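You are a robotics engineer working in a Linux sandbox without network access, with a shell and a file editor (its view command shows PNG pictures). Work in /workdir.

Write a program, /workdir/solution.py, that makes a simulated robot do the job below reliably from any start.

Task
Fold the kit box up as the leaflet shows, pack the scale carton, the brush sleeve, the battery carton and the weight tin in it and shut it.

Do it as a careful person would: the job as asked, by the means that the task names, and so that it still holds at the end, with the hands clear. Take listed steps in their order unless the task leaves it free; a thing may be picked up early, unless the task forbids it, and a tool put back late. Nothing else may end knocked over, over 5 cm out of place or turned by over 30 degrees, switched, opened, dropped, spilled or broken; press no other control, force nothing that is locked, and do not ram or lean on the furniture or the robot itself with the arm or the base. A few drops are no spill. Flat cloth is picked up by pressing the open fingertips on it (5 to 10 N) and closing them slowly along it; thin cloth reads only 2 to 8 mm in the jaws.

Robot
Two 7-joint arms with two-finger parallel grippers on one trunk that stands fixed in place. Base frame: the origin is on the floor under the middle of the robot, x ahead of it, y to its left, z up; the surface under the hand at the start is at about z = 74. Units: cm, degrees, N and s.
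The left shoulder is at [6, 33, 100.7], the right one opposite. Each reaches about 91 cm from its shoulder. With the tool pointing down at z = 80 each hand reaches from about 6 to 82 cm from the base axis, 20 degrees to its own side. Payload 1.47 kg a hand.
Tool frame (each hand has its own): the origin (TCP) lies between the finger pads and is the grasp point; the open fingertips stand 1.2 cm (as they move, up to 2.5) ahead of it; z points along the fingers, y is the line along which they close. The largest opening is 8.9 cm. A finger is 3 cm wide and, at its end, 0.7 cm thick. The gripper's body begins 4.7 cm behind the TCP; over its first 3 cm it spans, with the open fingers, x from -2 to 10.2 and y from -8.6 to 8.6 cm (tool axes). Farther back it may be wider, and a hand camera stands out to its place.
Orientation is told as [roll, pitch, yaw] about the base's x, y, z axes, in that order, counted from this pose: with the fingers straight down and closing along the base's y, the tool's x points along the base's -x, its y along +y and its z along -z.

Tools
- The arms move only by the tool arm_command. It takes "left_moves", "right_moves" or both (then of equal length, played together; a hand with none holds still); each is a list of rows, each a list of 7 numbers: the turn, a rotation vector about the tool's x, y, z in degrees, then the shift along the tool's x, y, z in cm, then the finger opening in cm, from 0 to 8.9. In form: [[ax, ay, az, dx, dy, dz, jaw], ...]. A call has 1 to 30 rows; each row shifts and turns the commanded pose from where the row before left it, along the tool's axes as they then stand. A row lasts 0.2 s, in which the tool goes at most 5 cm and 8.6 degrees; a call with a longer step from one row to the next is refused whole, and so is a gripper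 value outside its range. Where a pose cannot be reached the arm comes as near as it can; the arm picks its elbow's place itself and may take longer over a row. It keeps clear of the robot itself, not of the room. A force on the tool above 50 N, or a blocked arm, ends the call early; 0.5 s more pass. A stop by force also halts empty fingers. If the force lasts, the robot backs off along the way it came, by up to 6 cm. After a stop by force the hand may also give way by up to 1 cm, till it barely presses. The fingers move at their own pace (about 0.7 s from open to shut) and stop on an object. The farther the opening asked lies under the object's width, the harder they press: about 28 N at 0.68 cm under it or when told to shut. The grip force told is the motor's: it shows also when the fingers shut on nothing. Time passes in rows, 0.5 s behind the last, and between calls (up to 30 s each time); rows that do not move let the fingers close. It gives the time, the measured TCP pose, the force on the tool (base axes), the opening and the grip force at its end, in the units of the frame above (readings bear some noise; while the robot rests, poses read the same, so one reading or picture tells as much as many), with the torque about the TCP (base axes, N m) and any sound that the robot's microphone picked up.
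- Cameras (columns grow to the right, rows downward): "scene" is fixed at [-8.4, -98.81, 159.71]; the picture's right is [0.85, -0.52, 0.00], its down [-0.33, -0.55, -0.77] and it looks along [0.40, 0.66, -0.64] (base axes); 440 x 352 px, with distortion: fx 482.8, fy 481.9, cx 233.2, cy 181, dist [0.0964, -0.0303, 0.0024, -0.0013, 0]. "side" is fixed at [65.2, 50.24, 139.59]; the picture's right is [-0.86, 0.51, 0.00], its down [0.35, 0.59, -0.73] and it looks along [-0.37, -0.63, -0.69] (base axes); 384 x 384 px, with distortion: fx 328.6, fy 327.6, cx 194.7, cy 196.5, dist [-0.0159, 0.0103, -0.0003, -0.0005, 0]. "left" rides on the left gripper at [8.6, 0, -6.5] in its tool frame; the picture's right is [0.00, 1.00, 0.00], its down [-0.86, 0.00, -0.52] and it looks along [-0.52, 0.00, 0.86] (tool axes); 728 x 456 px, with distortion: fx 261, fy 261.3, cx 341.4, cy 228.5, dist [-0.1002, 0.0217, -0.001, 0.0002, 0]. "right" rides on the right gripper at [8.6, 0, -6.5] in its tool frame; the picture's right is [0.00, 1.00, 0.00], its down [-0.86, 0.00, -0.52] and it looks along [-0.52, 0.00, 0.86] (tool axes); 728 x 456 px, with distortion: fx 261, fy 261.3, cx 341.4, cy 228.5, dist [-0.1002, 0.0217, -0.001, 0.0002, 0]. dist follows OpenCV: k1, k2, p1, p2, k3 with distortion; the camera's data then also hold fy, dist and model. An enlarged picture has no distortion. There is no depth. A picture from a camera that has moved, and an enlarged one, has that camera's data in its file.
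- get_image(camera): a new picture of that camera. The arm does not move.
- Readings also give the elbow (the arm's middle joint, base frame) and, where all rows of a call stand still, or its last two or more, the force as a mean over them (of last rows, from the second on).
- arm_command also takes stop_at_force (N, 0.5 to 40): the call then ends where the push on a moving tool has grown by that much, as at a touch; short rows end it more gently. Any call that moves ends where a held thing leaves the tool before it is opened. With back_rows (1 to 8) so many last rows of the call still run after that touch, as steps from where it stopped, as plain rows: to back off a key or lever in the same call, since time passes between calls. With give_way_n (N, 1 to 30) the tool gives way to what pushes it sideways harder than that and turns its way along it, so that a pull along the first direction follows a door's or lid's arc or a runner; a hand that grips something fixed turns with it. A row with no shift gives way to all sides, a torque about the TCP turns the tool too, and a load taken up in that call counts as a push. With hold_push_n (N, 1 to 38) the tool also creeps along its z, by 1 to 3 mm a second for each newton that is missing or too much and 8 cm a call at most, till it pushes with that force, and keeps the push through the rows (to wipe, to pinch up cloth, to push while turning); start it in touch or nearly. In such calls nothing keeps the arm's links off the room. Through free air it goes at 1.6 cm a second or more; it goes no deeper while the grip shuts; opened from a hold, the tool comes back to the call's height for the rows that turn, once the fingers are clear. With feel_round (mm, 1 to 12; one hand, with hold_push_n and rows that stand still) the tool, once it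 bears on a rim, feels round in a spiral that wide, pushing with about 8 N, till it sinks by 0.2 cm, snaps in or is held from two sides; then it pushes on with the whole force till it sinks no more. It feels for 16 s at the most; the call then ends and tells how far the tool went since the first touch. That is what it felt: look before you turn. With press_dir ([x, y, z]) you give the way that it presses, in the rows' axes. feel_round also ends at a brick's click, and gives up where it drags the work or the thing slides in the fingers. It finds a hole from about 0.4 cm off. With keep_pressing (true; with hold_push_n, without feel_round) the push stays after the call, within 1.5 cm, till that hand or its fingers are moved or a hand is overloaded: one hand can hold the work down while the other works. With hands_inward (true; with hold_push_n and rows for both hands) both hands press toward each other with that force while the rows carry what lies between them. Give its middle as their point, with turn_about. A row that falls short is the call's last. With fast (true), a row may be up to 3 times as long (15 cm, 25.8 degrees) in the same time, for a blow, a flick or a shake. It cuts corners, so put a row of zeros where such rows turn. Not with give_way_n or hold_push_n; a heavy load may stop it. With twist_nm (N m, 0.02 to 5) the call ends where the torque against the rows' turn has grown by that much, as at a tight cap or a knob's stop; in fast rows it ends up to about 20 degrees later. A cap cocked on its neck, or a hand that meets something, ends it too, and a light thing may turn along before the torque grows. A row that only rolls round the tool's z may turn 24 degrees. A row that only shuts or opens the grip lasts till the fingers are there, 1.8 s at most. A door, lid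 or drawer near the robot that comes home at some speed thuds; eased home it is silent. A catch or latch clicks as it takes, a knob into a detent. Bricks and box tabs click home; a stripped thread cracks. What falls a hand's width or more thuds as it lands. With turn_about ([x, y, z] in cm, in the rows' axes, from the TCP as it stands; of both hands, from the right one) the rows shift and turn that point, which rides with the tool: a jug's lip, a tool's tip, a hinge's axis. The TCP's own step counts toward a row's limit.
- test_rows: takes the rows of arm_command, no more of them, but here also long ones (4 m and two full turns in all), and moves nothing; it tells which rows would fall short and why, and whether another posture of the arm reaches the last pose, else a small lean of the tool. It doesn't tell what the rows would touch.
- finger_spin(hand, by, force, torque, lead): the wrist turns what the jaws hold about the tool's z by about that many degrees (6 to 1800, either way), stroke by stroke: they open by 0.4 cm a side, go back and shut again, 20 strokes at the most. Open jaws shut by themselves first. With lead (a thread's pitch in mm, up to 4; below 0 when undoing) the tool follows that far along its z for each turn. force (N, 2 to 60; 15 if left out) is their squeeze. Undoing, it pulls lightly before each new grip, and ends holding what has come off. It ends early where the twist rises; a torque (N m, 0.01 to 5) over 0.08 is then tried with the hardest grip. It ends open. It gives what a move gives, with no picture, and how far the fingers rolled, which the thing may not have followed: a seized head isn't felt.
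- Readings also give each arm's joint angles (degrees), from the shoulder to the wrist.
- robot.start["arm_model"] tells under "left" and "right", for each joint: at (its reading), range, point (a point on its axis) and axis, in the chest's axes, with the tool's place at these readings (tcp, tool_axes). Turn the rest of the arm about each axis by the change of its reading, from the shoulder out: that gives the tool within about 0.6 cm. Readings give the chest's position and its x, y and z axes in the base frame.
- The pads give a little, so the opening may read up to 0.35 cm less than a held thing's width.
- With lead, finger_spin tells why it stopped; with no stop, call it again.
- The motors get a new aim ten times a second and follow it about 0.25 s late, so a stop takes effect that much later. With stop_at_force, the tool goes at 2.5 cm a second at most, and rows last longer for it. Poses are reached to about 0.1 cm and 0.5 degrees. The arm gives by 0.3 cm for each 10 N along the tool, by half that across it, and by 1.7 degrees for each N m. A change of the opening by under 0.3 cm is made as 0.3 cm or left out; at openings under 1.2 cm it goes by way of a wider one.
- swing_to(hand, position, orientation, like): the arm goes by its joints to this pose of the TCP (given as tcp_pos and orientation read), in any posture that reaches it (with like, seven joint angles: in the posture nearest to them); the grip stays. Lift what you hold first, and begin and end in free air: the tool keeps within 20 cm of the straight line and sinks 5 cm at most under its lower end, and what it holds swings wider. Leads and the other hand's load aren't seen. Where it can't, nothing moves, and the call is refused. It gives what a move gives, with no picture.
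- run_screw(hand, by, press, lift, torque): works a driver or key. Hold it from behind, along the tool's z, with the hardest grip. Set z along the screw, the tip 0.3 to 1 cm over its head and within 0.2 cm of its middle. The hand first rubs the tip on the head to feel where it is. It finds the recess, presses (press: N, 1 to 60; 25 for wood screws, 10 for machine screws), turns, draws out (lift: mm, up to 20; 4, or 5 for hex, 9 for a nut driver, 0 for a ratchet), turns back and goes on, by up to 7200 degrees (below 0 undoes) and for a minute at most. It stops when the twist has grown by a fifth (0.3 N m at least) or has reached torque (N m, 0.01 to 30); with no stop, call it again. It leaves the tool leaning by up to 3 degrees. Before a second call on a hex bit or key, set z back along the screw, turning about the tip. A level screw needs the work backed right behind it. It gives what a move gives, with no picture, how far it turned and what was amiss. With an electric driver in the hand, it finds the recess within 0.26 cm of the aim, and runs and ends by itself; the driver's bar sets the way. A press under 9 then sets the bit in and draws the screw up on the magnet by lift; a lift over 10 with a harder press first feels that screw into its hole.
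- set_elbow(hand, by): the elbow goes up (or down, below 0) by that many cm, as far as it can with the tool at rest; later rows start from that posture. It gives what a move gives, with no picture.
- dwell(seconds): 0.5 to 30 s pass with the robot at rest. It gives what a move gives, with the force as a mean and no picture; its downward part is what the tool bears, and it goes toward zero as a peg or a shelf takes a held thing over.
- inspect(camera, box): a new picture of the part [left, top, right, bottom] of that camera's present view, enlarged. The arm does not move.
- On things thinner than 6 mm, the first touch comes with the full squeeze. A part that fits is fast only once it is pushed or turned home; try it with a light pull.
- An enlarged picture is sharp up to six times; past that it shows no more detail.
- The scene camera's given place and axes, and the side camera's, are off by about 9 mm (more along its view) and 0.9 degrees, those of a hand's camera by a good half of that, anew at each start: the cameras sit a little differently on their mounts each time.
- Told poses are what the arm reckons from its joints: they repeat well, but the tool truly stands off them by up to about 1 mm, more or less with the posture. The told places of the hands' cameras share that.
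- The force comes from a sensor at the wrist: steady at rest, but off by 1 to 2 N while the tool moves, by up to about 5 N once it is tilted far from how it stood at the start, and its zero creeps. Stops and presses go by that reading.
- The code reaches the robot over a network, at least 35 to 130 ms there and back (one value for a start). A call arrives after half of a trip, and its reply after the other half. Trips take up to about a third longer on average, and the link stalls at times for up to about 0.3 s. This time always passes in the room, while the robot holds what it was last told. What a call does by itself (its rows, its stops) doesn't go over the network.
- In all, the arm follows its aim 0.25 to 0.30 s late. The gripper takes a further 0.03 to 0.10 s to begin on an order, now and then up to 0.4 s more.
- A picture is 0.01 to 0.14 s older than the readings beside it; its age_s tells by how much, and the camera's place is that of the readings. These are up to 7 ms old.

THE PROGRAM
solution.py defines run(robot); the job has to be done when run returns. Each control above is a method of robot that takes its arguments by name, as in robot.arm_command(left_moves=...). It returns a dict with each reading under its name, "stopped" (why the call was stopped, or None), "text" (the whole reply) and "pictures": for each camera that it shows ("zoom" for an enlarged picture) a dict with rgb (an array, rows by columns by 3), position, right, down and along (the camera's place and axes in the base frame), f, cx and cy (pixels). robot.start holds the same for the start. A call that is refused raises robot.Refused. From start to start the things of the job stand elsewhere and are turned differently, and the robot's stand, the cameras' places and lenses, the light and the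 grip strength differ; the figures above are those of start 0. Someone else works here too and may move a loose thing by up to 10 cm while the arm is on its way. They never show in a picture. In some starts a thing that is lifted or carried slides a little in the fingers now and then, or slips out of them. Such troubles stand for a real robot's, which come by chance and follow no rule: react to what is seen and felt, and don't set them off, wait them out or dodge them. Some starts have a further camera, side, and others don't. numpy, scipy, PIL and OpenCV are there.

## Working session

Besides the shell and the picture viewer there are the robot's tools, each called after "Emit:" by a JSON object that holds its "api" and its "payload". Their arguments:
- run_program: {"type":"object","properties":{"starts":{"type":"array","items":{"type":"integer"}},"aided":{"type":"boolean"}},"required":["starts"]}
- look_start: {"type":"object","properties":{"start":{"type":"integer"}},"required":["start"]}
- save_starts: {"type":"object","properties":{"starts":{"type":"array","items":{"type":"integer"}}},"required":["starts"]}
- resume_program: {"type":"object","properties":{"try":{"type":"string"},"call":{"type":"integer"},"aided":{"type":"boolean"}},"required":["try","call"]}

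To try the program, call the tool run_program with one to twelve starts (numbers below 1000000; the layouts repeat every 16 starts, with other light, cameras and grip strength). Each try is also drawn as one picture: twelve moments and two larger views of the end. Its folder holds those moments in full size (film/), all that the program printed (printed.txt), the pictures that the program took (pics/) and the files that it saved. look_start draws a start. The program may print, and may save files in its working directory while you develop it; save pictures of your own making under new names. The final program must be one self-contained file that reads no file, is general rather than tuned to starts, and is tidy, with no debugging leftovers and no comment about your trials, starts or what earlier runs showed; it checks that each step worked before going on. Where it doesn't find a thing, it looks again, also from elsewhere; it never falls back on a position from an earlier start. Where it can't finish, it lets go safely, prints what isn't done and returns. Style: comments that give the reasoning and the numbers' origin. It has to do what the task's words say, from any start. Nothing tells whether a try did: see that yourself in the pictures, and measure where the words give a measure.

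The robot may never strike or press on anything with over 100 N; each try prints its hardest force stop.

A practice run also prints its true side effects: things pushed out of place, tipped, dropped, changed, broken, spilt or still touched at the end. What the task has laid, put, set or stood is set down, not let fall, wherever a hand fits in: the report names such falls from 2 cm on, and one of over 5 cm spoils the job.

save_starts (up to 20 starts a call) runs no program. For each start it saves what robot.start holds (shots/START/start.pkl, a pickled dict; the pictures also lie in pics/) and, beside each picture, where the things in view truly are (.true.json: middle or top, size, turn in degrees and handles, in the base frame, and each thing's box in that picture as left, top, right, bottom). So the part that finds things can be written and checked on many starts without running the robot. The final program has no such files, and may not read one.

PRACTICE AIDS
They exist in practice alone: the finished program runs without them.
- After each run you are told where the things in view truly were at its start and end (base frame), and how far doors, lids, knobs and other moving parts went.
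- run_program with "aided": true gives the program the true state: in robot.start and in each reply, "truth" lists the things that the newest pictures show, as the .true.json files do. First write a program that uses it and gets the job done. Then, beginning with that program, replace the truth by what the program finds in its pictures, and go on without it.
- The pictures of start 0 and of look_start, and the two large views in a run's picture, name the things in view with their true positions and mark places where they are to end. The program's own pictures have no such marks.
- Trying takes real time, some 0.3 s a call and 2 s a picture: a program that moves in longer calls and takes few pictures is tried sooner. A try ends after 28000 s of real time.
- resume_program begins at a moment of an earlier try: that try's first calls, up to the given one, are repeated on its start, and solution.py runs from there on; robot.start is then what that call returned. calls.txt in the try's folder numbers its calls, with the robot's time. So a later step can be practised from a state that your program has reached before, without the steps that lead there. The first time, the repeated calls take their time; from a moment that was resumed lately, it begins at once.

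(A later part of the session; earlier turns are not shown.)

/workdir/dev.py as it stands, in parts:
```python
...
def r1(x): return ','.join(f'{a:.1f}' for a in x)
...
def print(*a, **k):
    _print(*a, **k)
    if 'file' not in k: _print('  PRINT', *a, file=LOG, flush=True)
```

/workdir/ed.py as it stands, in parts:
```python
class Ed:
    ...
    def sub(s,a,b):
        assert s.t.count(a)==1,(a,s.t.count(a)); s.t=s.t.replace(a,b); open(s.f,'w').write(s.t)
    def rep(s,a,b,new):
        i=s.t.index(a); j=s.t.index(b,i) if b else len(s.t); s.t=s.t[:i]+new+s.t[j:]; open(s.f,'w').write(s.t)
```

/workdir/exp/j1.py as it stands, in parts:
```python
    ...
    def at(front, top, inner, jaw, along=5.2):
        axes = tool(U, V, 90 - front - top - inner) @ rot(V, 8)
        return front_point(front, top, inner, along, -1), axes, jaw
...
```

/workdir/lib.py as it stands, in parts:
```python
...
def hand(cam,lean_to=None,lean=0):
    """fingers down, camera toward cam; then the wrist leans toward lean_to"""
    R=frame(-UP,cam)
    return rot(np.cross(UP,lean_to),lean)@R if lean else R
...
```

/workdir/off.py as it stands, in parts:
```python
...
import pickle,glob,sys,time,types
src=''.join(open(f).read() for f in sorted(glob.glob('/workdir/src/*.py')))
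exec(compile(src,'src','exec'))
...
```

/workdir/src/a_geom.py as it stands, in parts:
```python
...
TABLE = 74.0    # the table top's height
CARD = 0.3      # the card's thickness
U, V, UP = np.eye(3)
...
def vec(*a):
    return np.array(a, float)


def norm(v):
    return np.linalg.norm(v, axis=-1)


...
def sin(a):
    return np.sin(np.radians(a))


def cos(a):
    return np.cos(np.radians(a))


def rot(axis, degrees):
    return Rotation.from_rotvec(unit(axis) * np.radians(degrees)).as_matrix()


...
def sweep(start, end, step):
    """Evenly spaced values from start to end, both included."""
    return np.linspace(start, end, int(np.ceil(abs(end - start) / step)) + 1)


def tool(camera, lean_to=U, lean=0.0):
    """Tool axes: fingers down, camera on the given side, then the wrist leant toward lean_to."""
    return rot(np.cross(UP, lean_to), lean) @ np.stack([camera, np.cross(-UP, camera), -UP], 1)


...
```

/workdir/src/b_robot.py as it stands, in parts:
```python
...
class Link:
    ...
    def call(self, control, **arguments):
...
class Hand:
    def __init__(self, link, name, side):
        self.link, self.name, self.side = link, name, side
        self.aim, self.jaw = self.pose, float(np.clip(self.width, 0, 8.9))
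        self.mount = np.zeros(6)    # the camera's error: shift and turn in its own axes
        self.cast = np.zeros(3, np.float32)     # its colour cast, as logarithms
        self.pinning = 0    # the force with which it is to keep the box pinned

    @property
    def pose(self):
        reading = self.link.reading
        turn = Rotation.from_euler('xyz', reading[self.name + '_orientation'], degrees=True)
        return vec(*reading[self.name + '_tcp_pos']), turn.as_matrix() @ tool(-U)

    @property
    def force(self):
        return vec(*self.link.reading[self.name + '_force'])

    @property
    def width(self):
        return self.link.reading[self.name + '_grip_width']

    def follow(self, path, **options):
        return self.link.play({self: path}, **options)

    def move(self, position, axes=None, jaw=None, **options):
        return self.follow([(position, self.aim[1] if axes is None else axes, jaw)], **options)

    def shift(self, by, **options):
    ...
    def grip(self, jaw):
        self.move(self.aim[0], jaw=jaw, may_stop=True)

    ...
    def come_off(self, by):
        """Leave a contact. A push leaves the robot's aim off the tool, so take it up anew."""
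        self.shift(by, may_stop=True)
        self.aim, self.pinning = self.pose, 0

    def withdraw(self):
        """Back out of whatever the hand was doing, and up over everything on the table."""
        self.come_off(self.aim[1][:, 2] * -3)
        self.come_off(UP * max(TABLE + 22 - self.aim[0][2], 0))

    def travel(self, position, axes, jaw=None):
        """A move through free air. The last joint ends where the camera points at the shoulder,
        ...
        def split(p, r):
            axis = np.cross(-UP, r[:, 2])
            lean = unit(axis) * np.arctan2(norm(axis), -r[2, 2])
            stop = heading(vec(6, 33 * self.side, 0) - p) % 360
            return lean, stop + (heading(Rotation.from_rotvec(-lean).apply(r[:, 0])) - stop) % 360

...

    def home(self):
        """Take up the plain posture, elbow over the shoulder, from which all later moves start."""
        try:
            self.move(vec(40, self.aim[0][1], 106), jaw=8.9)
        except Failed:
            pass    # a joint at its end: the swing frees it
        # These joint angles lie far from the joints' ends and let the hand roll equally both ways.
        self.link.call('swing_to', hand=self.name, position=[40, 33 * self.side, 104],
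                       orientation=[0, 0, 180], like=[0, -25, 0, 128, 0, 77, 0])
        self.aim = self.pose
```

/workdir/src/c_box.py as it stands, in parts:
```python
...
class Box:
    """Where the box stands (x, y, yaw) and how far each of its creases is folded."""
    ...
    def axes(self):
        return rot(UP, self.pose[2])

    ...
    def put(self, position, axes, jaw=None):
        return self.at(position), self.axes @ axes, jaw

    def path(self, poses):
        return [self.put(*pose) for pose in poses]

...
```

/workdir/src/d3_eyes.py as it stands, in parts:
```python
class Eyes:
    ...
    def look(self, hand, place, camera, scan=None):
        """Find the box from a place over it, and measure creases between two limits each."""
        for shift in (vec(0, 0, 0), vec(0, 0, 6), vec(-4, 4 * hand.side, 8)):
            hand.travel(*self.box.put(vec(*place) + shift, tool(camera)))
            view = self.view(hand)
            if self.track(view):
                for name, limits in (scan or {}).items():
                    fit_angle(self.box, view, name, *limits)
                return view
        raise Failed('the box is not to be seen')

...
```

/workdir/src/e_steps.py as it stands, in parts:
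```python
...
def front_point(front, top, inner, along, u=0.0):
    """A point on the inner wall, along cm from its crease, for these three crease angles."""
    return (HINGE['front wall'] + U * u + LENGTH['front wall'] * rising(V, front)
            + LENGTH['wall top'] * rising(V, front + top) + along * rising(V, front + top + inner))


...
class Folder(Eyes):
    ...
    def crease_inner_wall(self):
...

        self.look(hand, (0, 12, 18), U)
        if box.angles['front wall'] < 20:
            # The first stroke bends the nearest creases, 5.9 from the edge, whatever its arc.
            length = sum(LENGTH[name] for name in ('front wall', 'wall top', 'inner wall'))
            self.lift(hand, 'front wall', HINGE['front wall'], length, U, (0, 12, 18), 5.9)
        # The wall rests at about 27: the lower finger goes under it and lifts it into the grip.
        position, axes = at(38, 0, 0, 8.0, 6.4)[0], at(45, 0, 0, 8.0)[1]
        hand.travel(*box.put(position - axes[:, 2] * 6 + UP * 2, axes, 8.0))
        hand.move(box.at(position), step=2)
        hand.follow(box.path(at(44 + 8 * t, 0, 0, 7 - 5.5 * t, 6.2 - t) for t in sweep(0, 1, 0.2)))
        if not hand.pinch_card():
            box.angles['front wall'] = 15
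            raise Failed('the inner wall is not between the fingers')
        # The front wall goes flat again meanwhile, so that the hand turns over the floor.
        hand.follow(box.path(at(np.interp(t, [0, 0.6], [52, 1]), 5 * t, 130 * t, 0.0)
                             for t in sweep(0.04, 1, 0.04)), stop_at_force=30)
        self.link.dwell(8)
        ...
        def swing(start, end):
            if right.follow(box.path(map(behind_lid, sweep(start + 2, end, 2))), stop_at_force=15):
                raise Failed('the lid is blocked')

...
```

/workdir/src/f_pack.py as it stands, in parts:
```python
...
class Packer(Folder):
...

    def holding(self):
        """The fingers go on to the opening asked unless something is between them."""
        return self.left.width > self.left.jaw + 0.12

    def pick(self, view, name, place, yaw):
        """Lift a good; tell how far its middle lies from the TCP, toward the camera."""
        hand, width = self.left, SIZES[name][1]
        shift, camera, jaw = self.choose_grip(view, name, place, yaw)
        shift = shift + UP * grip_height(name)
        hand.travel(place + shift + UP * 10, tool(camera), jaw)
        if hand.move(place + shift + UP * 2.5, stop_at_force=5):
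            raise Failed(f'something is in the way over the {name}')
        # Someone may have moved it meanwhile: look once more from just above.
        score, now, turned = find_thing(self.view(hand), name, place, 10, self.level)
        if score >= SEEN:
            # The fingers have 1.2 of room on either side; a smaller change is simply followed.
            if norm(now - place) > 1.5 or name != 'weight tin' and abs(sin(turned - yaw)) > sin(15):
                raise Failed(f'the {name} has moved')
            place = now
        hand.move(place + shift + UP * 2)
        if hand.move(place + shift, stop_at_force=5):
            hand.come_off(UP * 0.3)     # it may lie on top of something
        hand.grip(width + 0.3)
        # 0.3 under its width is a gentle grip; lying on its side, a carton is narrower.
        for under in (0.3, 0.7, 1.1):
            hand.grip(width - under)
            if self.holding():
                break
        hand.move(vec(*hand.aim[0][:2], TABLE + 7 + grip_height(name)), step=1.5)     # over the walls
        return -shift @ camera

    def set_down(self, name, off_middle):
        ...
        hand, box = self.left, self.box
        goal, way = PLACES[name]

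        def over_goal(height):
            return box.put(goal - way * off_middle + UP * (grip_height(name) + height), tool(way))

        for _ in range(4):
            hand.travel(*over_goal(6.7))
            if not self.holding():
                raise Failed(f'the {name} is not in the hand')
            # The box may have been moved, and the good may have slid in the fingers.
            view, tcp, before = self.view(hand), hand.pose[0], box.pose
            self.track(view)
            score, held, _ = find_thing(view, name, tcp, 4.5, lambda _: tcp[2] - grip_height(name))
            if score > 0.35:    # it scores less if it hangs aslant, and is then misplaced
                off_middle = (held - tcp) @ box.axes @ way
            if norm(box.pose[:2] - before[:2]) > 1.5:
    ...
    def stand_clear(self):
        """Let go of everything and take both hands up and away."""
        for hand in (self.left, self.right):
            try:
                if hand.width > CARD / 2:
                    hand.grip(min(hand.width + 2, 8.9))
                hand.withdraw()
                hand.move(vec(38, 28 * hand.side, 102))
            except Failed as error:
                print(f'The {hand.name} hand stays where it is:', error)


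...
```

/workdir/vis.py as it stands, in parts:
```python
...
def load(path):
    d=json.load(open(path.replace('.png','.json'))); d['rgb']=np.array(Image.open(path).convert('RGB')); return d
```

```bash
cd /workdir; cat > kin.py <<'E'
import pickle,numpy as np
from scipy.spatial.transform import Rotation as R
M=pickle.load(open('/workdir/shots/11/start.pkl','rb'))['arm_model']; CH=np.array([0,0,100.7])
def rod(a,t):
    K=np.array([[0,-a[2],a[1]],[a[2],0,-a[0]],[-a[1],a[0],0]]); return np.eye(3)+np.sin(t)*K+(1-np.cos(t))*K@K
class Arm:
    def __init__(s,h):
        m=M[h]; s.q0=np.array(m['at']); s.P=np.array(m['point']); s.A=np.array(m['axis']); s.A/=np.linalg.norm(s.A,axis=1)[:,None]
        s.tcp=np.array(m['tcp']); s.T=R.from_matrix(np.array(m['tool_axes']).T).as_matrix(); s.rng=np.array(m['range'])
    def fk(s,q):
        Rm=np.eye(3); t=np.zeros(3); P=[];A=[]
        for p,a,d in zip(s.P,s.A,np.radians(q-s.q0)):
            P.append(Rm@p+t+CH); A.append(Rm@a); o=rod(a,d); t=t+Rm@(p-o@p); Rm=Rm@o
        return Rm@s.tcp+t+CH,Rm@s.T,np.array(P),np.array(A)
    def jac(s,q):
        p,r,P,A=s.fk(q); return p,r,np.vstack([np.cross(A,p-P).T/100,A.T*0.3])
    def step(s,q,p1,r1,like=None,gain=0,its=3):
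        for i in range(its):
            p,r,J=s.jac(q); e=np.r_[(p1-p)/100,R.from_matrix(r1@r.T).as_rotvec()*0.3]
            Ji=J.T@np.linalg.inv(J@J.T+1e-5*np.eye(6)); d=np.degrees(Ji@e)
            if like is not None and i<its-1: d+=(np.eye(7)-Ji@J)@(like-q)*gain
            q=q+d*min(1,20/max(np.abs(d).max(),1e-9))
        return q
    def solve(s,p,r,like): return s.step(np.array(like,float),p,r,np.array(like,float),0.5,40)
E
cat > jsim.py <<'E'
# jsim.py DIR x y yaw : joint trace of the happy path
import sys,glob,numpy as np
from kin import *
def trace(d,pose,gain=0.0,start=None):
    ns={'print':lambda *a:None}; exec(''.join(open(f).read() for f in sorted(glob.glob(d+'/*.py'))),ns); T0=ns['tool'](-ns['U']); log=[]
    def who():
        f=sys._getframe(2); n=[]
        while f:
            if isinstance(f.f_locals.get('self'),ns['Eyes']): n.append(f.f_code.co_name)
            f=f.f_back
        n=[x for x in n if x not in('attempt','__init__')]; return '<'.join(n[:2])
    class Rob:
        class Refused(Exception): pass
        def __init__(s):
            s.a={h:Arm(h) for h in('left','right')}; s.q={h:s.a[h].q0.copy() for h in s.a}; s.p={h:s.a[h].fk(s.q[h])[0] for h in s.a}; s.r={h:s.a[h].fk(s.q[h])[1] for h in s.a}
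            s.w={h:8.9 for h in s.p}; s.f={h:[0,0,0] for h in s.p}; s.start=s.read()
        def read(s):
            o={'stopped':None,'heard':'click, click'}
            for h in s.p: o.update({h+'_tcp_pos':list(s.p[h]),h+'_orientation':list(R.from_matrix(s.r[h]@T0.T).as_euler('xyz',degrees=True)),h+'_grip_width':s.w[h],h+'_force':s.f[h],h+'_joint angles':list(s.q[h])})
            return o
        def arm_command(s,**k):
            for h in s.p:
                qs=[]
                for row in k.get(h+'_moves',[]):
                    s.p[h]=s.p[h]+s.r[h]@row[3:6]; s.r[h]=s.r[h]@R.from_rotvec(row[:3],degrees=True).as_matrix(); s.w[h]=row[6]+0.3
                    s.f[h]=[0,0,k.get('hold_push_n',0)]
                    if np.abs(row[:6]).max()>1e-6: s.q[h]=s.a[h].step(s.q[h],s.p[h],s.r[h],np.r_[s.q[h][:2],0,s.q[h][3:]],gain)
                    qs.append(s.q[h])
                if qs: log.append((who(),h,np.array(qs),0))
            return s.read()
        def swing_to(s,hand,position,orientation,like):
            h=hand; p0,q0=s.p[h],s.q[h]; s.p[h]=np.array(position,float); s.r[h]=R.from_euler('xyz',orientation,degrees=True).as_matrix()@T0; s.q[h]=s.a[h].solve(s.p[h],s.r[h],like)
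            dev=max((s.a[h].fk(q0+(s.q[h]-q0)*t)[0]-(p0+(s.p[h]-p0)*t) for t in np.linspace(0,1,9)),key=np.linalg.norm)
            log.append(('SWING '+who(),h,s.q[h][None],dev)); return s.read()
        def dwell(s,seconds): return s.read()
    E=ns['Eyes']; vec=ns['vec']; seen={}
    def survey(s):
        for h in (s.right,s.left):
            h.home(); o=ns['V']*h.side; y=-18 if h is s.right else -2
            for p,c in ((vec(42,y,104)-6*o,-o),(vec(50,y,104),ns['U']),(vec(42,y,104)+6*o,o),(s0.at(0,4*h.side-4,11),o),(vec(44,29*h.side-5,104),o)): h.travel(p,ns['tool'](c))
        s.box=ns['Box'](s0.pose); s.board=[vec(44,pose[1]+21.65+8.5,74),0]; s.leaflet=[pose[0]+(23 if pose[0]>=49 else 21),0]
    s0=ns['Box'](start or (43,-16,5))
    def find_good(s,name):
        seen[name]=seen.get(name,0)+1; s.look(s.left,(0,-3,22),ns['V'])
        return (None,s.board[0]+vec({'s':10,'br':2,'ba':-4,'w':-10}.get(name[0]) or {'br':2,'ba':-4}[name[:2]],0,.9),90) if seen[name]==1 else (None,s.box.at(ns['PLACES'][name][0]),ns['heading'](ns['PLACES'][name][1]))
    E.survey=survey; E.view=lambda s,h:None; E.track=lambda s,v:True; E.find_good=find_good
    ns['fit_angle']=lambda *a:1; ns['lid_gap']=lambda *a:0; ns['find_thing']=lambda v,n,p,*a:(0,p,0)
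    ns['run'](Rob()); return log
if __name__=='__main__':
    log=trace(sys.argv[1],[float(x) for x in sys.argv[2:4]],float(sys.argv[4])); last=None
    for n,h,q,dev in log:
        key=n,h,q[-1].round(0).tolist()
        if n.startswith(('look<fold_ear','look<crease','look<lift','look<roll','crease')) and h=='left' and key!=last: print(n,q[-1].round(0),q[:,5].min().round(0))
        last=key
E
time python3 jsim.py src 43.6 -17.2 0
```

```text
look<fold_ear [  9.  38.  49.  85. -30.  71. 151.] 58.0
look<fold_ear [  9.  38.  48.  85. -29.  71. 151.] 54.0
look<fold_ear [  2.  23.  57. 107. -22.  62. 158.] 62.0
look<fold_ear [ -2.  26.  63. 107. -26.  63. 161.] 38.0
look<crease_inner_wall [-16.  41.  77. 103. -42.  72.  74.] 64.0
look<lift [-16.  41.  77. 103. -42.  71.  73.] 56.0
look<lift [-16.  40.  77. 103. -42.  71.  73.] 62.0
crease_inner_wall<fold_tray [-66.  54.  83. 148. -62.  11.  66.] 11.0
crease_inner_wall<fold_tray [-37.  43.  56. 140. -68.  -9.  78.] -9.0
crease_inner_wall<fold_tray [-34.  40.  62. 137. -64.   1.  81.] -9.0
crease_inner_wall<fold_tray [ 41.  65.  38.  62. -56. 107.  75.] 4.0
crease_inner_wall<fold_tray [ 42.  62.  40.  58. -54. 110.  73.] 65.0
crease_inner_wall<fold_tray [ 17.  44.  50.  93. -50.  81.  81.] 81.0
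crease_inner_wall<fold_tray [ 20.  43.  52.  87. -47.  88.  79.] 85.0
look<roll_front_wall [-11.  32.  68. 104. -32.  66.  67.] 66.0
real	0m2.022s
user	0m2.069s
sys	0m0.072s
```

```bash
cd /workdir && cat > jsum.py <<'E'
from jsim import *
from multiprocessing import Pool
poses=[(x,y) for x in (38,43.5,49) for y in (-20,-13,-5)]
def one(a):
    log=trace(sys.argv[1],*a); out={}
    for n,h,q,dev in log[4:]:
        if n.startswith('SWING'): k=('SWING',h); o=out.setdefault(k,[]); o.append(dev); continue
        k=(n.replace('<fold_tray','').replace('<fold_lid','').replace('<pack','').split('<')[0] if not n.startswith('hold') else n,h)
        out.setdefault(k,[]).append(q)
    return {k:np.vstack(v) for k,v in out.items()}
if __name__=='__main__':
    res=Pool(8).map(one,[(p,float(sys.argv[2]) if len(sys.argv)>2 else 0) for p in poses])
    for k in res[0]:
        q=np.vstack([r[k] for r in res if k in r])
        if k[0]=='SWING': print(k,len(q)/len(res),'dev min',q.min(0).round(1),'max',q.max(0).round(1)); continue
        print(f'{k[0][:26]:26s}{k[1][0]} j3 {q[:,2].min():4.0f}..{q[:,2].max():4.0f} j4 {q[:,3].min():4.0f}..{q[:,3].max():4.0f} j5 {q[:,4].min():4.0f}..{q[:,4].max():4.0f} j7 {q[:,6].min():4.0f}..{q[:,6].max():4.0f} j6min',[int(r[k][:,5].min()) for r in res])
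E
nproc; OMP_NUM_THREADS=1 python3 jsum.py src; python3 - <<'E'
import pickle,glob
for d in sorted(glob.glob('/workdir/runs/06[0-48]*')):
    try:
        ps=[pickle.load(open(f,'rb')) for f in sorted(glob.glob(d+'/p0*.pkl'))]
    except Exception as e: continue
    if not ps: continue
    b=[p for p in ps if p['tag']=='look crease_inner_wall']
    print(d[-12:],b and b[0]['state'][0].round(0),'L',b and b[0]['read']['left_joint angles'][:3],{h:(min(p['read'][h+'_joint angles'][2] for p in ps),max(p['read'][h+'_joint angles'][2] for p in ps),min(p['read'][h+'_joint angles'][5] for p in ps)) for h in('left','right')})
E
```

```text
2
place_blank               r j3  -18..  12 j4  108.. 157 j5  -11..   5 j7  -54.. 111 j6min [41, 41, 41, 41, 41, 41, 41, 41, 41]
place_blank               l j3  -12..  24 j4   83.. 141 j5   -7..   3 j7 -150.. 147 j6min [55, 55, 54, 55, 55, 55, 55, 55, 55]
('SWING', 'left') 1.0 dev min [1.3 0.3 0.1] max [1.3 0.3 0.1]
slide_blank               r j3   -2..  10 j4  128.. 159 j5   -3..   4 j7   83.. 109 j6min [23, 23, 23, 25, 25, 26, 26, 26, 26]
slide_blank               l j3   -3..  16 j4   86.. 138 j5  -10..   1 j7  109.. 150 j6min [38, 33, 28, 38, 37, 32, 38, 38, 36]
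look                      r j3  -14.. 189 j4   88.. 180 j5  -58..  41 j7  -32.. 132 j6min [40, 39, 35, 36, 34, 33, 32, 32, 31]
look                      l j3  -52.. 218 j4  -67.. 152 j5  -51..  49 j7   11.. 163 j6min [29, 28, 29, 34, 31, 33, 40, 33, 35]
hold<place_blank          l j3   -1..  65 j4   61.. 143 j5  -23..  99 j7 -145..  59 j6min [-11, 17, 30, -3, -1, 30, 5, 4, 18]
stroke                    r j3    7.. 191 j4   79.. 188 j5  -71..  52 j7  -29.. 150 j6min [18, 16, 17, 14, 15, 18, 14, 14, 15]
push_over                 r j3    8.. 191 j4   77.. 189 j5  -72..  55 j7  -38.. 139 j6min [21, 21, 21, 22, 21, 22, 21, 21, 21]
sweep_ear                 r j3    1..  57 j4   81.. 195 j5  -23..  46 j7   64.. 138 j6min [12, 12, 11, 8, 8, 8, 7, 8, 9]
let_go                    l j3  -23.. 193 j4  -67.. 148 j5  -51..  99 j7 -145.. 151 j6min [-11, 12, 18, -3, -1, 19, 5, 4, 18]
fold_tray                 l j3   -1..  74 j4  111.. 147 j5  -15..  73 j7 -105.. 126 j6min [5, 28, 36, 11, 20, 39, 18, 19, 36]
hold<fold_tray            r j3  -30..  78 j4  117.. 155 j5   -5..  84 j7  -63..  33 j6min [50, 45, 37, 51, 46, 34, 52, 42, 16]
sweep_ear                 l j3   18.. 214 j4   48.. 170 j5  -55..  87 j7   65.. 193 j6min [7, -5, -2, 7, 3, -1, 7, 3, 0]
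stroke                    l j3   18.. 215 j4   94.. 151 j5  -56..  36 j7   10..  79 j6min [31, 22, 21, 46, 31, 24, 43, 43, 29]
crease_inner_wall         l j3  -14.. 216 j4  -33.. 164 j5  -64.. 104 j7  -59..  83 j6min [-21, 9, 12, -12, 7, 14, -3, 2, 16]
roll_front_wall           l j3  -17.. 180 j4  -61.. 138 j5  -33..  78 j7  -45..  63 j6min [37, 42, 43, 22, 42, 46, 97, 31, 49]
let_go                    r j3  -31..  86 j4  129.. 154 j5   14..  84 j7  -63..  -3 j6min [52, 45, 37, 54, 46, 34, 52, 42, 16]
press_tabs_home           r j3  -27.. 234 j4  132.. 188 j5  -80..  68 j7  -32.. 205 j6min [9, 23, 29, -4, 7, 25, -8, 5, 14]
draw_tray                 l j3  -24.. 162 j4  -40.. 131 j5  -36..  22 j7   15..  60 j6min [53, 50, 47, 60, 53, 51, 106, 60, 56]
hold<flatten_wall_top     l j3  -23.. 159 j4  -54.. 143 j5  -51..   4 j7   37.. 151 j6min [47, 43, 41, 53, 46, 42, 116, 51, 45]
hold<fold_lid             l j3   -8.. 193 j4  -40.. 129 j5  -41..  83 j7  -27..  72 j6min [9, 12, 18, 16, 11, 19, 73, 15, 19]
fold_lid                  r j3    4.. 177 j4  109.. 155 j5  -44..  24 j7  -36..  62 j6min [61, 64, 80, 59, 61, 62, 60, 64, 56]
hold<steady               l j3  -47.. 168 j4  -68.. 148 j5  -44..  46 j7   31.. 128 j6min [27, 28, 30, 26, 32, 35, 106, 31, 38]
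raise_back_wall           r j3    4.. 183 j4  103.. 162 j5  -66..  35 j7  -40..  78 j6min [34, 32, 46, 34, 31, 27, 35, 34, 31]
push_lid                  r j3   10.. 183 j4  115.. 166 j5  -72..  38 j7  -21..  79 j6min [24, 25, 53, 25, 25, 38, 30, 33, 28]
pick                      l j3  -32.. 173 j4 -104.. 165 j5  -58..  20 j7   94.. 154 j6min [26, 25, 25, 27, 25, 25, 111, 25, 25]
set_down                  l j3  -35.. 174 j4  -97.. 160 j5  -53..  19 j7   16.. 166 j6min [35, 30, 25, 40, 33, 28, 97, 39, 32]
swing_lid                 r j3   24.. 192 j4  121.. 156 j5  -67..  68 j7  -26..  91 j6min [29, 21, 18, 28, 18, 11, 21, 16, 24]
swing_lid                 l j3  -57.. 134 j4  -69.. 149 j5  -43..  46 j7   73.. 140 j6min [30, 30, 30, 26, 35, 37, 108, 31, 42]
shut                      r j3    1.. 189 j4  120.. 157 j5  -59..  63 j7  -24..  85 j6min [39, 33, 25, 40, 32, 18, 32, 23, 30]
shut                      l j3  -57.. 129 j4  -69.. 147 j5  -43..  19 j7   86.. 121 j6min [43, 45, 48, 45, 46, 48, 124, 49, 52]
stand_clear               l j3  -48.. 140 j4  -87.. 144 j5  -68..  18 j7   60.. 142 j6min [51, 51, 51, 54, 51, 51, 125, 53, 52]
stand_clear               r j3    1.. 175 j4  121.. 145 j5  -44..  21 j7  -24..  58 j6min [72, 75, 96, 70, 72, 82, 72, 74, 68]
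/060_start19 [ 53. -14.  -2.] L [9.7, 29.1, 34.0] {'left': (-7.9, 77.2, 9.6), 'right': (-0.4, 118.5, 38.6)}
/060_start23 [ 46. -17.   0.] L [-3.3, 27.4, 55.3] {'left': (-9.8, 55.5, -3.5), 'right': (-9.5, 22.0, 41.8)}
/061_start17 [ 45. -18.   1.] L [3.5, 24.3, 48.3] {'left': (-26.7, 53.9, -5.1), 'right': (-13.1, 16.3, 41.9)}
/062_start18 [ 47. -15.   2.] L [-9.1, 29.2, 59.7] {'left': (-12.8, 59.7, -2.5), 'right': (-10.4, 39.6, 42.2)}
/062_start20 [ 45. -12.  -1.] L [-23.9, 29.2, 73.2] {'left': (-4.5, 73.2, 5.1), 'right': (-3.9, 37.3, 42.2)}
/062_start21 [ 44. -20.  -1.] L [6.9, 27.3, 47.7] {'left': (-21.7, 52.9, -3.7), 'right': (-108.2, 16.4, 41.3)}
/064_start21 [ 44. -20.  -2.] L [6.8, 27.9, 48.3] {'left': (-32.1, 53.0, -3.8), 'right': (-108.2, 17.2, 41.3)}
/064_start26 [ 42. -15.  -2.] L [-19.1, 29.5, 73.5] {'left': (-7.9, 73.5, 2.2), 'right': (-110.4, 31.6, 34.3)}
s/064_start7 [ 45. -17.   1.] L [-0.1, 24.3, 51.1] {'left': (-31.9, 54.3, -4.9), 'right': (-9.7, 20.8, 41.6)}
068_start200 [ 40. -14.   3.] L [-93.7, -6.7, 138.8] {'left': (-4.3, 138.8, -2.8), 'right': (-107.1, 22.7, 41.1)}
068_start201 [ 49. -15.  -2.] L [1.0, 28.6, 47.1] {'left': (-11.1, 53.3, 6.2), 'right': (-0.2, 57.6, 41.2)}
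068_start203 [ 44. -17.   3.] L [-96.8, -18.3, 138.3] {'left': (-5.1, 138.3, -9.3), 'right': (-16.5, 13.7, 40.8)}
068_start204 [44. -7.  3.] L [-37.6, 11.8, 76.6] {'left': (-5.6, 76.6, 4.3), 'right': (-6.0, 71.9, 39.9)}
```

```bash
cd /workdir && python3 - <<'E'
from ed import Ed
b=Ed('b_robot.py')
b.rep('    def home(self):',None,'''    def swing(self, position, axes, like):
        orientation = Rotation.from_matrix(axes @ tool(-U).T).as_euler('xyz', degrees=True)
        self.link.call('swing_to', hand=self.name, position=position.tolist(),
                       orientation=orientation.tolist(), like=like)
        self.aim = self.pose

    def home(self):
        """Take up the plain posture, elbow over the shoulder, from which all later moves start."""
        try:
            self.move(vec(40, self.aim[0][1], 106), jaw=8.9)
        except Failed:
            pass    # a joint at its end: the swing frees it
        # These joint angles lie far from the joints' ends and let the hand roll equally both ways.
        self.swing(vec(40, 33 * self.side, 104), tool(U), [0, -25, 0, 128, 0, 77, 0])

    def straighten(self):
        """From move to move the upper arm twists and the elbow drifts outward. A leaning hand then
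        comes in line with the forearm, where the wrist flips over. So bring the elbow back on top,
        in free air: the first joint takes over the twist of the third."""
        turn, tilt, twist, elbow, _, wrist, roll = self.link.reading[self.name + '_joint angles']
        if abs(twist) > 25 or wrist < 0:
            like = [turn + twist, float(tilt * cos(twist)), 0, elbow, 0, abs(wrist), roll if wrist > 0 else 0]
            try:
                self.swing(*self.aim, like)
            except Failed:
                pass    # no room for it here: the next look tries again


''')
f=Ed('d3_eyes.py')
f.sub('''            hand.travel(*self.box.put(vec(*place) + shift, tool(camera)))
''','''            hand.travel(*self.box.put(vec(*place) + shift, tool(camera)))
            hand.straighten()
''')
E
OMP_NUM_THREADS=1 python3 jsum.py src
```

```text
place_blank               r j3  -18..  12 j4  108.. 157 j5  -11..   5 j7  -54.. 111 j6min [41, 41, 41, 41, 41, 41, 41, 41, 41]
place_blank               l j3  -12..  24 j4   83.. 141 j5   -7..   3 j7 -150.. 147 j6min [55, 55, 54, 55, 55, 55, 55, 55, 55]
('SWING', 'left') 4.444444444444445 dev min [-3.4 -0.2 -3.8] max [ 1.3  2.6 29.7]
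slide_blank               r j3   -2..  10 j4  128.. 159 j5   -3..   4 j7   83.. 109 j6min [23, 23, 23, 25, 25, 26, 26, 26, 26]
slide_blank               l j3   -3..  16 j4   86.. 138 j5  -10..   1 j7  109.. 150 j6min [38, 33, 28, 38, 37, 32, 38, 38, 36]
look                      r j3 -141..  41 j4   88.. 181 j5  -14..  47 j7  -17.. 132 j6min [40, 39, 35, 36, 34, 32, 30, 30, 31]
look                      l j3  -64.. 119 j4  -68.. 153 j5  -32..  42 j7   10.. 160 j6min [29, 29, 29, 34, 33, 33, 38, 34, 35]
hold<place_blank          l j3   -1..  65 j4   61.. 143 j5  -23..  99 j7 -145..  59 j6min [-11, 17, 30, -3, -1, 30, 5, 4, 18]
stroke                    r j3  -34..  45 j4   79.. 189 j5  -19..  29 j7  -28.. 150 j6min [18, 16, 16, 14, 14, 14, 13, 13, 15]
push_over                 r j3  -40..  42 j4   77.. 190 j5  -18..  34 j7  -35.. 139 j6min [21, 21, 21, 21, 21, 21, 21, 21, 21]
sweep_ear                 r j3  -22..  33 j4   81.. 196 j5  -22..  28 j7   66.. 139 j6min [12, 10, 8, 8, 7, 8, 7, 8, 9]
('SWING', 'right') 1.7777777777777777 dev min [-13.    0.  -15.1] max [0.1 1.3 0.4]
let_go                    l j3  -27..  72 j4  -68.. 147 j5  -23..  99 j7 -145.. 139 j6min [-11, 13, 11, -3, -1, 21, 5, 4, 18]
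fold_tray                 l j3   -1..  74 j4  111.. 147 j5  -15..  73 j7 -105.. 126 j6min [5, 28, 36, 11, 20, 39, 18, 19, 36]
hold<fold_tray            r j3 -110..  15 j4  117.. 157 j5   -3..  88 j7  -64..  34 j6min [34, 37, 33, 51, 44, 40, 52, 48, 38]
sweep_ear                 l j3 -128.. 117 j4   48.. 174 j5  -39..  74 j7   68.. 185 j6min [0, -4, -7, 1, -2, 0, 5, 1, 2]
stroke                    l j3  -29..  24 j4   96.. 150 j5  -11..  25 j7    7..  51 j6min [25, 23, 22, 29, 26, 25, 34, 30, 29]
crease_inner_wall         l j3  -86..  49 j4  -33.. 168 j5  -19.. 112 j7  -58..  60 j6min [10, 12, 0, 14, 15, 16, 10, 16, 21]
roll_front_wall           l j3  -26..  31 j4  -61.. 138 j5    1..  79 j7  -46..  44 j6min [39, 42, 44, 40, 45, 47, 96, 52, 51]
let_go                    r j3 -123..  14 j4  129.. 155 j5   24..  88 j7  -64.. -17 j6min [34, 57, 35, 54, 51, 43, 52, 50, 38]
press_tabs_home           r j3 -144.. 112 j4  132.. 189 j5   -9..  96 j7  -40.. 147 j6min [2, 76, 15, -4, 2, 11, -8, 0, 10]
draw_tray                 l j3  -34..   7 j4  -40.. 130 j5   -0..  22 j7   13..  42 j6min [53, 50, 48, 58, 54, 52, 106, 61, 56]
hold<flatten_wall_top     l j3  -27..  12 j4  -55.. 143 j5  -18..   8 j7   36.. 138 j6min [47, 43, 41, 50, 46, 42, 122, 49, 45]
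hold<fold_lid             l j3  -14..  26 j4  -40.. 129 j5   -4..  76 j7  -24..  52 j6min [11, 13, 11, 16, 15, 21, 74, 16, 22]
fold_lid                  r j3  -25..  -5 j4  109.. 155 j5  -16..  -0 j7  -14..  32 j6min [61, 63, 62, 58, 58, 57, 56, 56, 56]
hold<steady               l j3  -23..  32 j4  -68.. 148 j5  -13..  41 j7   33.. 122 j6min [27, 28, 31, 29, 33, 34, 112, 35, 39]
raise_back_wall           r j3  -44..  20 j4  103.. 163 j5  -32..  34 j7  -38..  56 j6min [33, 28, 23, 35, 32, 28, 37, 35, 31]
push_lid                  r j3  -31..   0 j4  115.. 166 j5  -17..  18 j7  -13..  40 j6min [24, 25, 25, 25, 25, 26, 28, 28, 28]
pick                      l j3  -40..  22 j4 -105.. 165 j5  -23..  15 j7   91.. 144 j6min [26, 25, 25, 26, 25, 26, 118, 25, 25]
set_down                  l j3  -46..  24 j4  -99.. 160 j5  -21..  25 j7   14.. 143 j6min [35, 30, 25, 39, 33, 28, 99, 37, 32]
swing_lid                 r j3  -21..   9 j4  121.. 157 j5    8..  70 j7  -25..  39 j6min [25, 22, 20, 30, 27, 23, 33, 29, 24]
swing_lid                 l j3  -31..  21 j4  -70.. 149 j5   -8..  41 j7   78.. 122 j6min [27, 28, 31, 29, 33, 34, 112, 39, 39]
shut                      r j3  -25..   7 j4  120.. 158 j5  -16..  55 j7  -16..  31 j6min [31, 24, 23, 35, 31, 27, 39, 34, 30]
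shut                      l j3  -31..  16 j4  -70.. 147 j5   -8..  18 j7   89.. 116 j6min [44, 45, 48, 46, 47, 48, 131, 50, 51]
stand_clear               l j3  -25..   9 j4  -90.. 145 j5  -15..   2 j7   89.. 136 j6min [51, 50, 50, 53, 51, 50, 131, 53, 52]
stand_clear               r j3  -25..  -1 j4  122.. 145 j5  -16..  -1 j7  -10..  25 j6min [74, 75, 75, 70, 71, 70, 68, 68, 68]
```

```bash
cd /workdir && cp src_067/d3_eyes.py /tmp/x.py && python3 - <<'E'
from ed import Ed
b=Ed('b_robot.py')
b.rep('    def straighten(self):',None,'')
b.sub('''    def follow(self, path, **options):''','''    @property
    def holding(self):
        """The fingers go on to the opening asked unless something is between them."""
        return self.width > self.jaw + 0.12

    @property
    def twisted(self):
        """From move to move the elbow drifts, until the upper arm or the wrist has flipped over and
        works close to a joint's end."""
        joints = self.link.reading[self.name + '_joint angles']
        return abs(joints[2]) > 90 or joints[5] < 0

    def follow(self, path, **options):''')
b.sub('''        """Back out of whatever the hand was doing, and up over everything on the table."""
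        self.come_off(self.aim[1][:, 2] * -3)
        self.come_off(UP * max(TABLE + 22 - self.aim[0][2], 0))
''','''        """Let go, back out of whatever the hand was doing, and up over everything on the table."""
        if self.holding:
            self.grip(min(self.width + 2, 8.9))
        try:
            self.come_off(self.aim[1][:, 2] * -3)
            self.come_off(UP * max(TABLE + 22 - self.aim[0][2], 0))
        except Failed:
            self.home()
''')
f=Ed('d3_eyes.py')
f.sub('''            hand.travel(*self.box.put(vec(*place) + shift, tool(camera)))
            hand.straighten()
''','''            pose = self.box.put(vec(*place) + shift, tool(camera))
            hand.travel(*pose)
            if hand.twisted:
                hand.home()
                hand.travel(*pose)
''')
g=Ed('f_pack.py')
g.rep('    def holding(self):','    def pick(','')
g.sub("if self.holding():\n                break","if hand.holding:\n                break")
g.sub("if not self.holding():","if not hand.holding:")
g.sub("if self.holding():\n                    self.put","if self.left.holding:\n                    self.put")
g.sub('''                if hand.width > CARD / 2:
                    hand.grip(min(hand.width + 2, 8.9))
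''','')
s=Ed('e_steps.py')
s.sub('''        hand.travel(*box.put(position - axes[:, 2] * 6 + UP * 2, axes, 8.0))
''','''        # The hand leans nearly in line with the forearm here. With the elbow on top (third joint 0)
        # the wrist keeps a bend of 30 degrees and cannot flip over.
        hand.home()
        hand.swing(*box.put(position - axes[:, 2] * 6 + UP * 10, axes)[:2], [25, -20, 0, 140, 70, 35, -45])
        hand.move(box.at(position - axes[:, 2] * 6 + UP * 2), jaw=8.0)
''')
E
cat > /tmp/j2.py <<'E'
import sys; sys.path.insert(0,'/workdir')
from jsim import *
for p in [(38,-20),(38,-5),(43.6,-17),(49,-15),(49,-5),(53,-14),(47,-20)]:
    log=trace('/workdir/src',p); print(p)
    for n,h,q,dev in log:
        if 'SWING crease' in n: print('  ',n[:12],q[-1].round(0),np.round(dev,0))
    q=np.vstack([q for n,h,q,d in log if n.startswith('crease')][1:]); print('   min',q.min(0).round(0),'max',q.max(0).round(0))
    q=np.vstack([q for n,h,q,d in log if n.startswith('roll')]); print('   roll min',q.min(0).round(0),'max',q.max(0).round(0))
E
OMP_NUM_THREADS=1 python3 /tmp/j2.py
```

```text
(38, -20)
   SWING crease [ -0. -27.  -0. 131.  -0.  76.  -0.] [ 4. -1. -6.]
   SWING crease [ 29. -22.  10. 151.  72.  33. -15.] [ 2. -6.  0.]
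   min [ 31. -16. -20.  60. -10.   8. -58.] max [ 79.  60.  15. 152. 112.  98.  63.]
   roll min [ 47.   7. -29.  89.  12.  45. -36.] max [ 71.  43. -13. 125.  84.  64.  41.]
(38, -5)
   SWING crease [ -0. -27.  -0. 131.  -0.  76.  -0.] [2. 1. 0.]
   SWING crease [ 11. -36.  -5. 160.  53.  53. -22.] [-0. -2. -1.]
   min [ 13. -30.  -7. 106. -38.  12. -59.] max [ 44.  35.  24. 163.  91.  85.  77.]
   roll min [ 16.  -9.  -9. 118.  11.  42. -44.] max [ 47.  22.  13. 138.  71.  65.  28.]
(43.6, -17)
   SWING crease [ -0. -27.  -0. 131.  -0.  76.  -0.] [ 5.  1. -2.]
   SWING crease [ 25. -15.   3. 145.  67.  38. -19.] [ 2. -4.  0.]
   min [ 26. -10. -25.  62. -10.  14. -53.] max [ 76.  60.   8. 146. 100.  94.  56.]
   roll min [ 40.  12. -29.  84.  15.  51. -34.] max [ 64.  46. -13. 117.  78.  67.  32.]
(49, -15)
   SWING crease [ -0. -27.  -0. 131.  -0.  76.  -0.] [ 4.  0. -6.]
   SWING crease [ 22.  -7.  -1. 137.  64.  42. -22.] [ 1. -3.  0.]
   min [ 23.  -2. -30.  57.  -7.  19. -49.] max [ 74.  65.   3. 138.  91.  94.  49.]
   roll min [ 33.  19. -29.  73.  18.  56. -32.] max [ 60.  52. -12. 107.  73.  72.  25.]
(49, -5)
   SWING crease [ -0. -27.  -0. 131.  -0.  76.  -0.] [2. 1. 1.]
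   SWING crease [ 15. -11. -10. 140.  56.  53. -28.] [-0. -3. -0.]
   min [ 16.  -7. -28.  90. -17.  20. -53.] max [ 71.  47.  -4. 142.  82.  77.  52.]
   roll min [ 28.  10. -33.  93.  14.  55. -39.] max [ 57.  42. -19. 116.  70.  77.  18.]
(53, -14)
   SWING crease [ -0. -27.  -0. 131.  -0.  76.  -0.] [ 4.  1. -2.]
   SWING crease [ 21.  -1.  -4. 129.  62.  45. -23.] [ 1. -3.  0.]
   min [ 21.   4. -34.  47.  -5.  24. -46.] max [ 71.  70.   1. 131.  85.  96.  44.]
   roll min [ 27.  25. -28.  61.  21.  60. -29.] max [ 56.  58. -11.  98.  69.  77.  23.]
(47, -20)
   SWING crease [ -0. -27.  -0. 131.  -0.  76.  -0.] [ 5.  1. -3.]
   SWING crease [ 27.  -7.   3. 137.  67.  36. -19.] [ 2. -4.  0.]
   min [ 27.  -2. -30.  36.  -4.  17. -49.] max [ 76.  77.   7. 138.  96. 103.  51.]
   roll min [ 37.  21. -28.  66.  19.  53. -29.] max [ 64.  56. -10. 107.  75.  75.  30.]
```

```bash
cd /workdir && cat > /tmp/j3.py <<'E'
import sys; sys.path.insert(0,'/workdir')
from kin import *
import glob
exec(''.join(open(f).read() for f in sorted(glob.glob('/workdir/src/*.py'))))
A=Arm('left')
def at(front, top, inner, jaw, along=5.2):
    return front_point(front, top, inner, along, -1), tool(U, V, 90 - front - top - inner) @ rot(V, 8)
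position, axes = at(38, 0, 0, 8.0, 6.4)[0], at(45, 0, 0, 8.0)[1]
def go(pose,like,up=10):
    box=Box((*pose,0)); p0=position-axes[:,2]*6+UP*up; p1=position-axes[:,2]*6+UP*2
    path=[(p0+(p1-p0)*t,axes) for t in (.3,.6,1)]+[(p1+(position-p1)*t,axes) for t in (.3,.6,1)]+[at(44+8*t,0,0,0,6.2-t) for t in sweep(0,1,.2)]+[at(np.interp(t,[0,.6],[52,1]),5*t,130*t,0) for t in sweep(.04,1,.04)]
    q=A.solve(*box.put(p0,axes)[:2],like); qs=[q]; el=[]
    for p in path: q=A.step(q,*box.put(*p)[:2]); qs.append(q); el.append(A.fk(q)[2][3])
    qs=np.array(qs); return qs,np.array(el)
for like in ([25,-20,0,140,70,35,-45],[0,-20,0,140,50,55,-30],[-20,-20,20,140,40,60,-20],[-30,-25,30,140,40,60,-20],[0,-20,30,140,50,55,-20],[40,-20,-30,140,50,55,-30],[60,0,-40,140,50,55,-30]):
    print(like)
    for p in [(38,-20),(38,-5),(43.6,-17),(49,-15),(49,-5)]:
        qs,el=go(p,like); print('  ',p,qs[0].round(0),'j6min',qs[:,5].min().round(0),'end',qs[-1].round(0),'elbow y',el[0,1].round(0),el[:,1].min().round(0))
E
OMP_NUM_THREADS=1 python3 /tmp/j3.py
```

```text
[25, -20, 0, 140, 70, 35, -45]
   (38, -20) [ 29. -22.  10. 151.  72.  33. -15.] j6min 8.0 end [ 78.  60. -20.  65. -11.  94.  61.] elbow y 34.0 6.0
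   (38, -5) [ 11. -36.  -5. 160.  53.  53. -22.] j6min 12.0 end [ 44.  35.  15. 108. -38.  81.  77.] elbow y 36.0 17.0
   (43.6, -17) [ 25. -15.   3. 145.  67.  38. -19.] j6min 14.0 end [ 75.  60. -25.  67. -10.  90.  55.] elbow y 33.0 7.0
   (49, -15) [ 22.  -7.  -1. 137.  64.  42. -22.] j6min 19.0 end [ 72.  65. -30.  62.  -7.  89.  48.] elbow y 32.0 7.0
   (49, -5) [ 15. -11. -10. 140.  56.  53. -28.] j6min 20.0 end [ 71.  47. -28.  93. -17.  73.  52.] elbow y 34.0 10.0
[0, -20, 0, 140, 50, 55, -30]
   (38, -20) [ 17. -23.  21. 151.  75.  37. -17.] j6min 6.0 end [ 74.  59. -14.  65. -15.  95.  63.] elbow y 33.0 7.0
   (38, -5) [  3. -35.   2. 159.  57.  57. -25.] j6min 13.0 end [ 37.  36.  24. 108. -41.  84.  80.] elbow y 34.0 18.0
   (43.6, -17) [ 13. -16.  15. 145.  69.  41. -21.] j6min 12.0 end [ 71.  59. -19.  66. -15.  91.  57.] elbow y 32.0 7.0
   (49, -15) [ 10.  -7.  11. 136.  65.  43. -23.] j6min 17.0 end [ 68.  63. -24.  61. -13.  90.  51.] elbow y 32.0 7.0
   (49, -5) [  3. -11.   2. 139.  58.  54. -30.] j6min 19.0 end [ 63.  45. -18.  92. -24.  75.  56.] elbow y 33.0 12.0
[-20, -20, 20, 140, 40, 60, -20]
   (38, -20) [ -1. -27.  36. 151.  80.  45. -19.] j6min 3.0 end [ 70.  59.  -8.  65. -20.  96.  66.] elbow y 30.0 7.0
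   (38, -5) [-11. -36.  14. 159.  62.  64. -29.] j6min 13.0 end [ 27.  40.  36. 107. -47.  89.  84.] elbow y 29.0 20.0
   (43.6, -17) [ -6. -18.  32. 144.  73.  46. -23.] j6min 10.0 end [ 67.  58. -11.  66. -21.  92.  61.] elbow y 30.0 8.0
   (49, -15) [-10.  -8.  30. 136.  67.  46. -24.] j6min 15.0 end [ 64.  62. -16.  61. -19.  91.  54.] elbow y 31.0 8.0
   (49, -5) [-17. -12.  20. 139.  61.  57. -31.] j6min 18.0 end [ 53.  44.  -6.  92. -32.  79.  61.] elbow y 31.0 14.0
[-30, -25, 30, 140, 40, 60, -20]
   (38, -20) [-10. -31.  43. 150.  83.  50. -20.] j6min -2.0 end [ 69.  58.  -6.  64. -21.  96.  66.] elbow y 28.0 7.0
   (38, -5) [-19. -38.  21. 158.  65.  68. -31.] j6min 13.0 end [ 23.  42.  41. 106. -50.  91.  86.] elbow y 27.0 21.0
   (43.6, -17) [-17. -20.  41. 144.  76.  49. -24.] j6min 9.0 end [ 65.  58.  -8.  66. -22.  93.  61.] elbow y 28.0 8.0
   (49, -15) [-20.  -9.  40. 136.  69.  47. -25.] j6min 14.0 end [ 63.  61. -13.  61. -21.  92.  55.] elbow y 30.0 9.0
   (49, -5) [-27. -12.  29. 139.  63.  59. -32.] j6min 17.0 end [ 50.  44.  -1.  91. -35.  80.  63.] elbow y 30.0 15.0
[0, -20, 30, 140, 50, 55, -20]
   (38, -20) [  4. -26.  31. 151.  78.  42. -18.] j6min 4.0 end [ 71.  59.  -9.  65. -19.  96.  65.] elbow y 31.0 7.0
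   (38, -5) [ -7. -36.  11. 159.  61.  61. -28.] j6min 13.0 end [ 30.  39.  32. 107. -45.  87.  83.] elbow y 31.0 20.0
   (43.6, -17) [ -1. -17.  27. 144.  72.  44. -22.] j6min 10.0 end [ 68.  58. -13.  66. -19.  92.  60.] elbow y 31.0 8.0
   (49, -15) [ -5.  -8.  25. 136.  67.  45. -24.] j6min 16.0 end [ 65.  62. -18.  61. -18.  91.  54.] elbow y 31.0 8.0
   (49, -5) [-12. -11.  15. 139.  60.  57. -31.] j6min 18.0 end [ 56.  44.  -8.  92. -30.  78.  60.] elbow y 32.0 14.0
[40, -20, -30, 140, 50, 55, -30]
   (38, -20) [ 50. -22.  -9. 152.  65.  26. -11.] j6min 11.0 end [ 85.  63. -34.  65.   1.  94.  54.] elbow y 37.0 5.0
   (38, -5) [ 27. -38. -19. 161.  44.  46. -16.] j6min 12.0 end [ 63.  34.  -6. 109. -28.  76.  70.] elbow y 41.0 15.0
   (43.6, -17) [ 47. -16. -18. 146.  61.  33. -16.] j6min 18.0 end [ 83.  65. -40.  67.   2.  90.  48.] elbow y 35.0 5.0
   (49, -15) [ 46.  -8. -24. 137.  61.  40. -21.] j6min 24.0 end [ 78.  69. -44.  62.   5.  89.  42.] elbow y 33.0 6.0
   (49, -5) [ 38. -13. -32. 140.  52.  49. -25.] j6min 23.0 end [ 86.  56. -48.  93.   0.  71.  40.] elbow y 36.0 7.0
[60, 0, -40, 140, 50, 55, -30]
   (38, -20) [ 60. -24. -19. 153.  60.  22.  -8.] j6min 14.0 end [ 90.  67. -43.  65.   8.  94.  50.] elbow y 39.0 5.0
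   (38, -5) [ 33. -40. -25. 162.  39.  43. -12.] j6min 11.0 end [ 72.  34. -16. 109. -23.  74.  67.] elbow y 43.0 14.0
   (43.6, -17) [ 59. -18. -28. 146.  57.  30. -14.] j6min 21.0 end [ 87.  69. -48.  67.  10.  90.  44.] elbow y 37.0 5.0
   (49, -15) [ 59.  -9. -37. 137.  58.  38. -19.] j6min 28.0 end [ 82.  73. -52.  61.  12.  90.  39.] elbow y 34.0 5.0
   (49, -5) [ 49. -15. -42. 141.  48.  46. -23.] j6min 27.0 end [ 92.  63. -57.  93.  11.  72.  33.] elbow y 37.0 5.0
```

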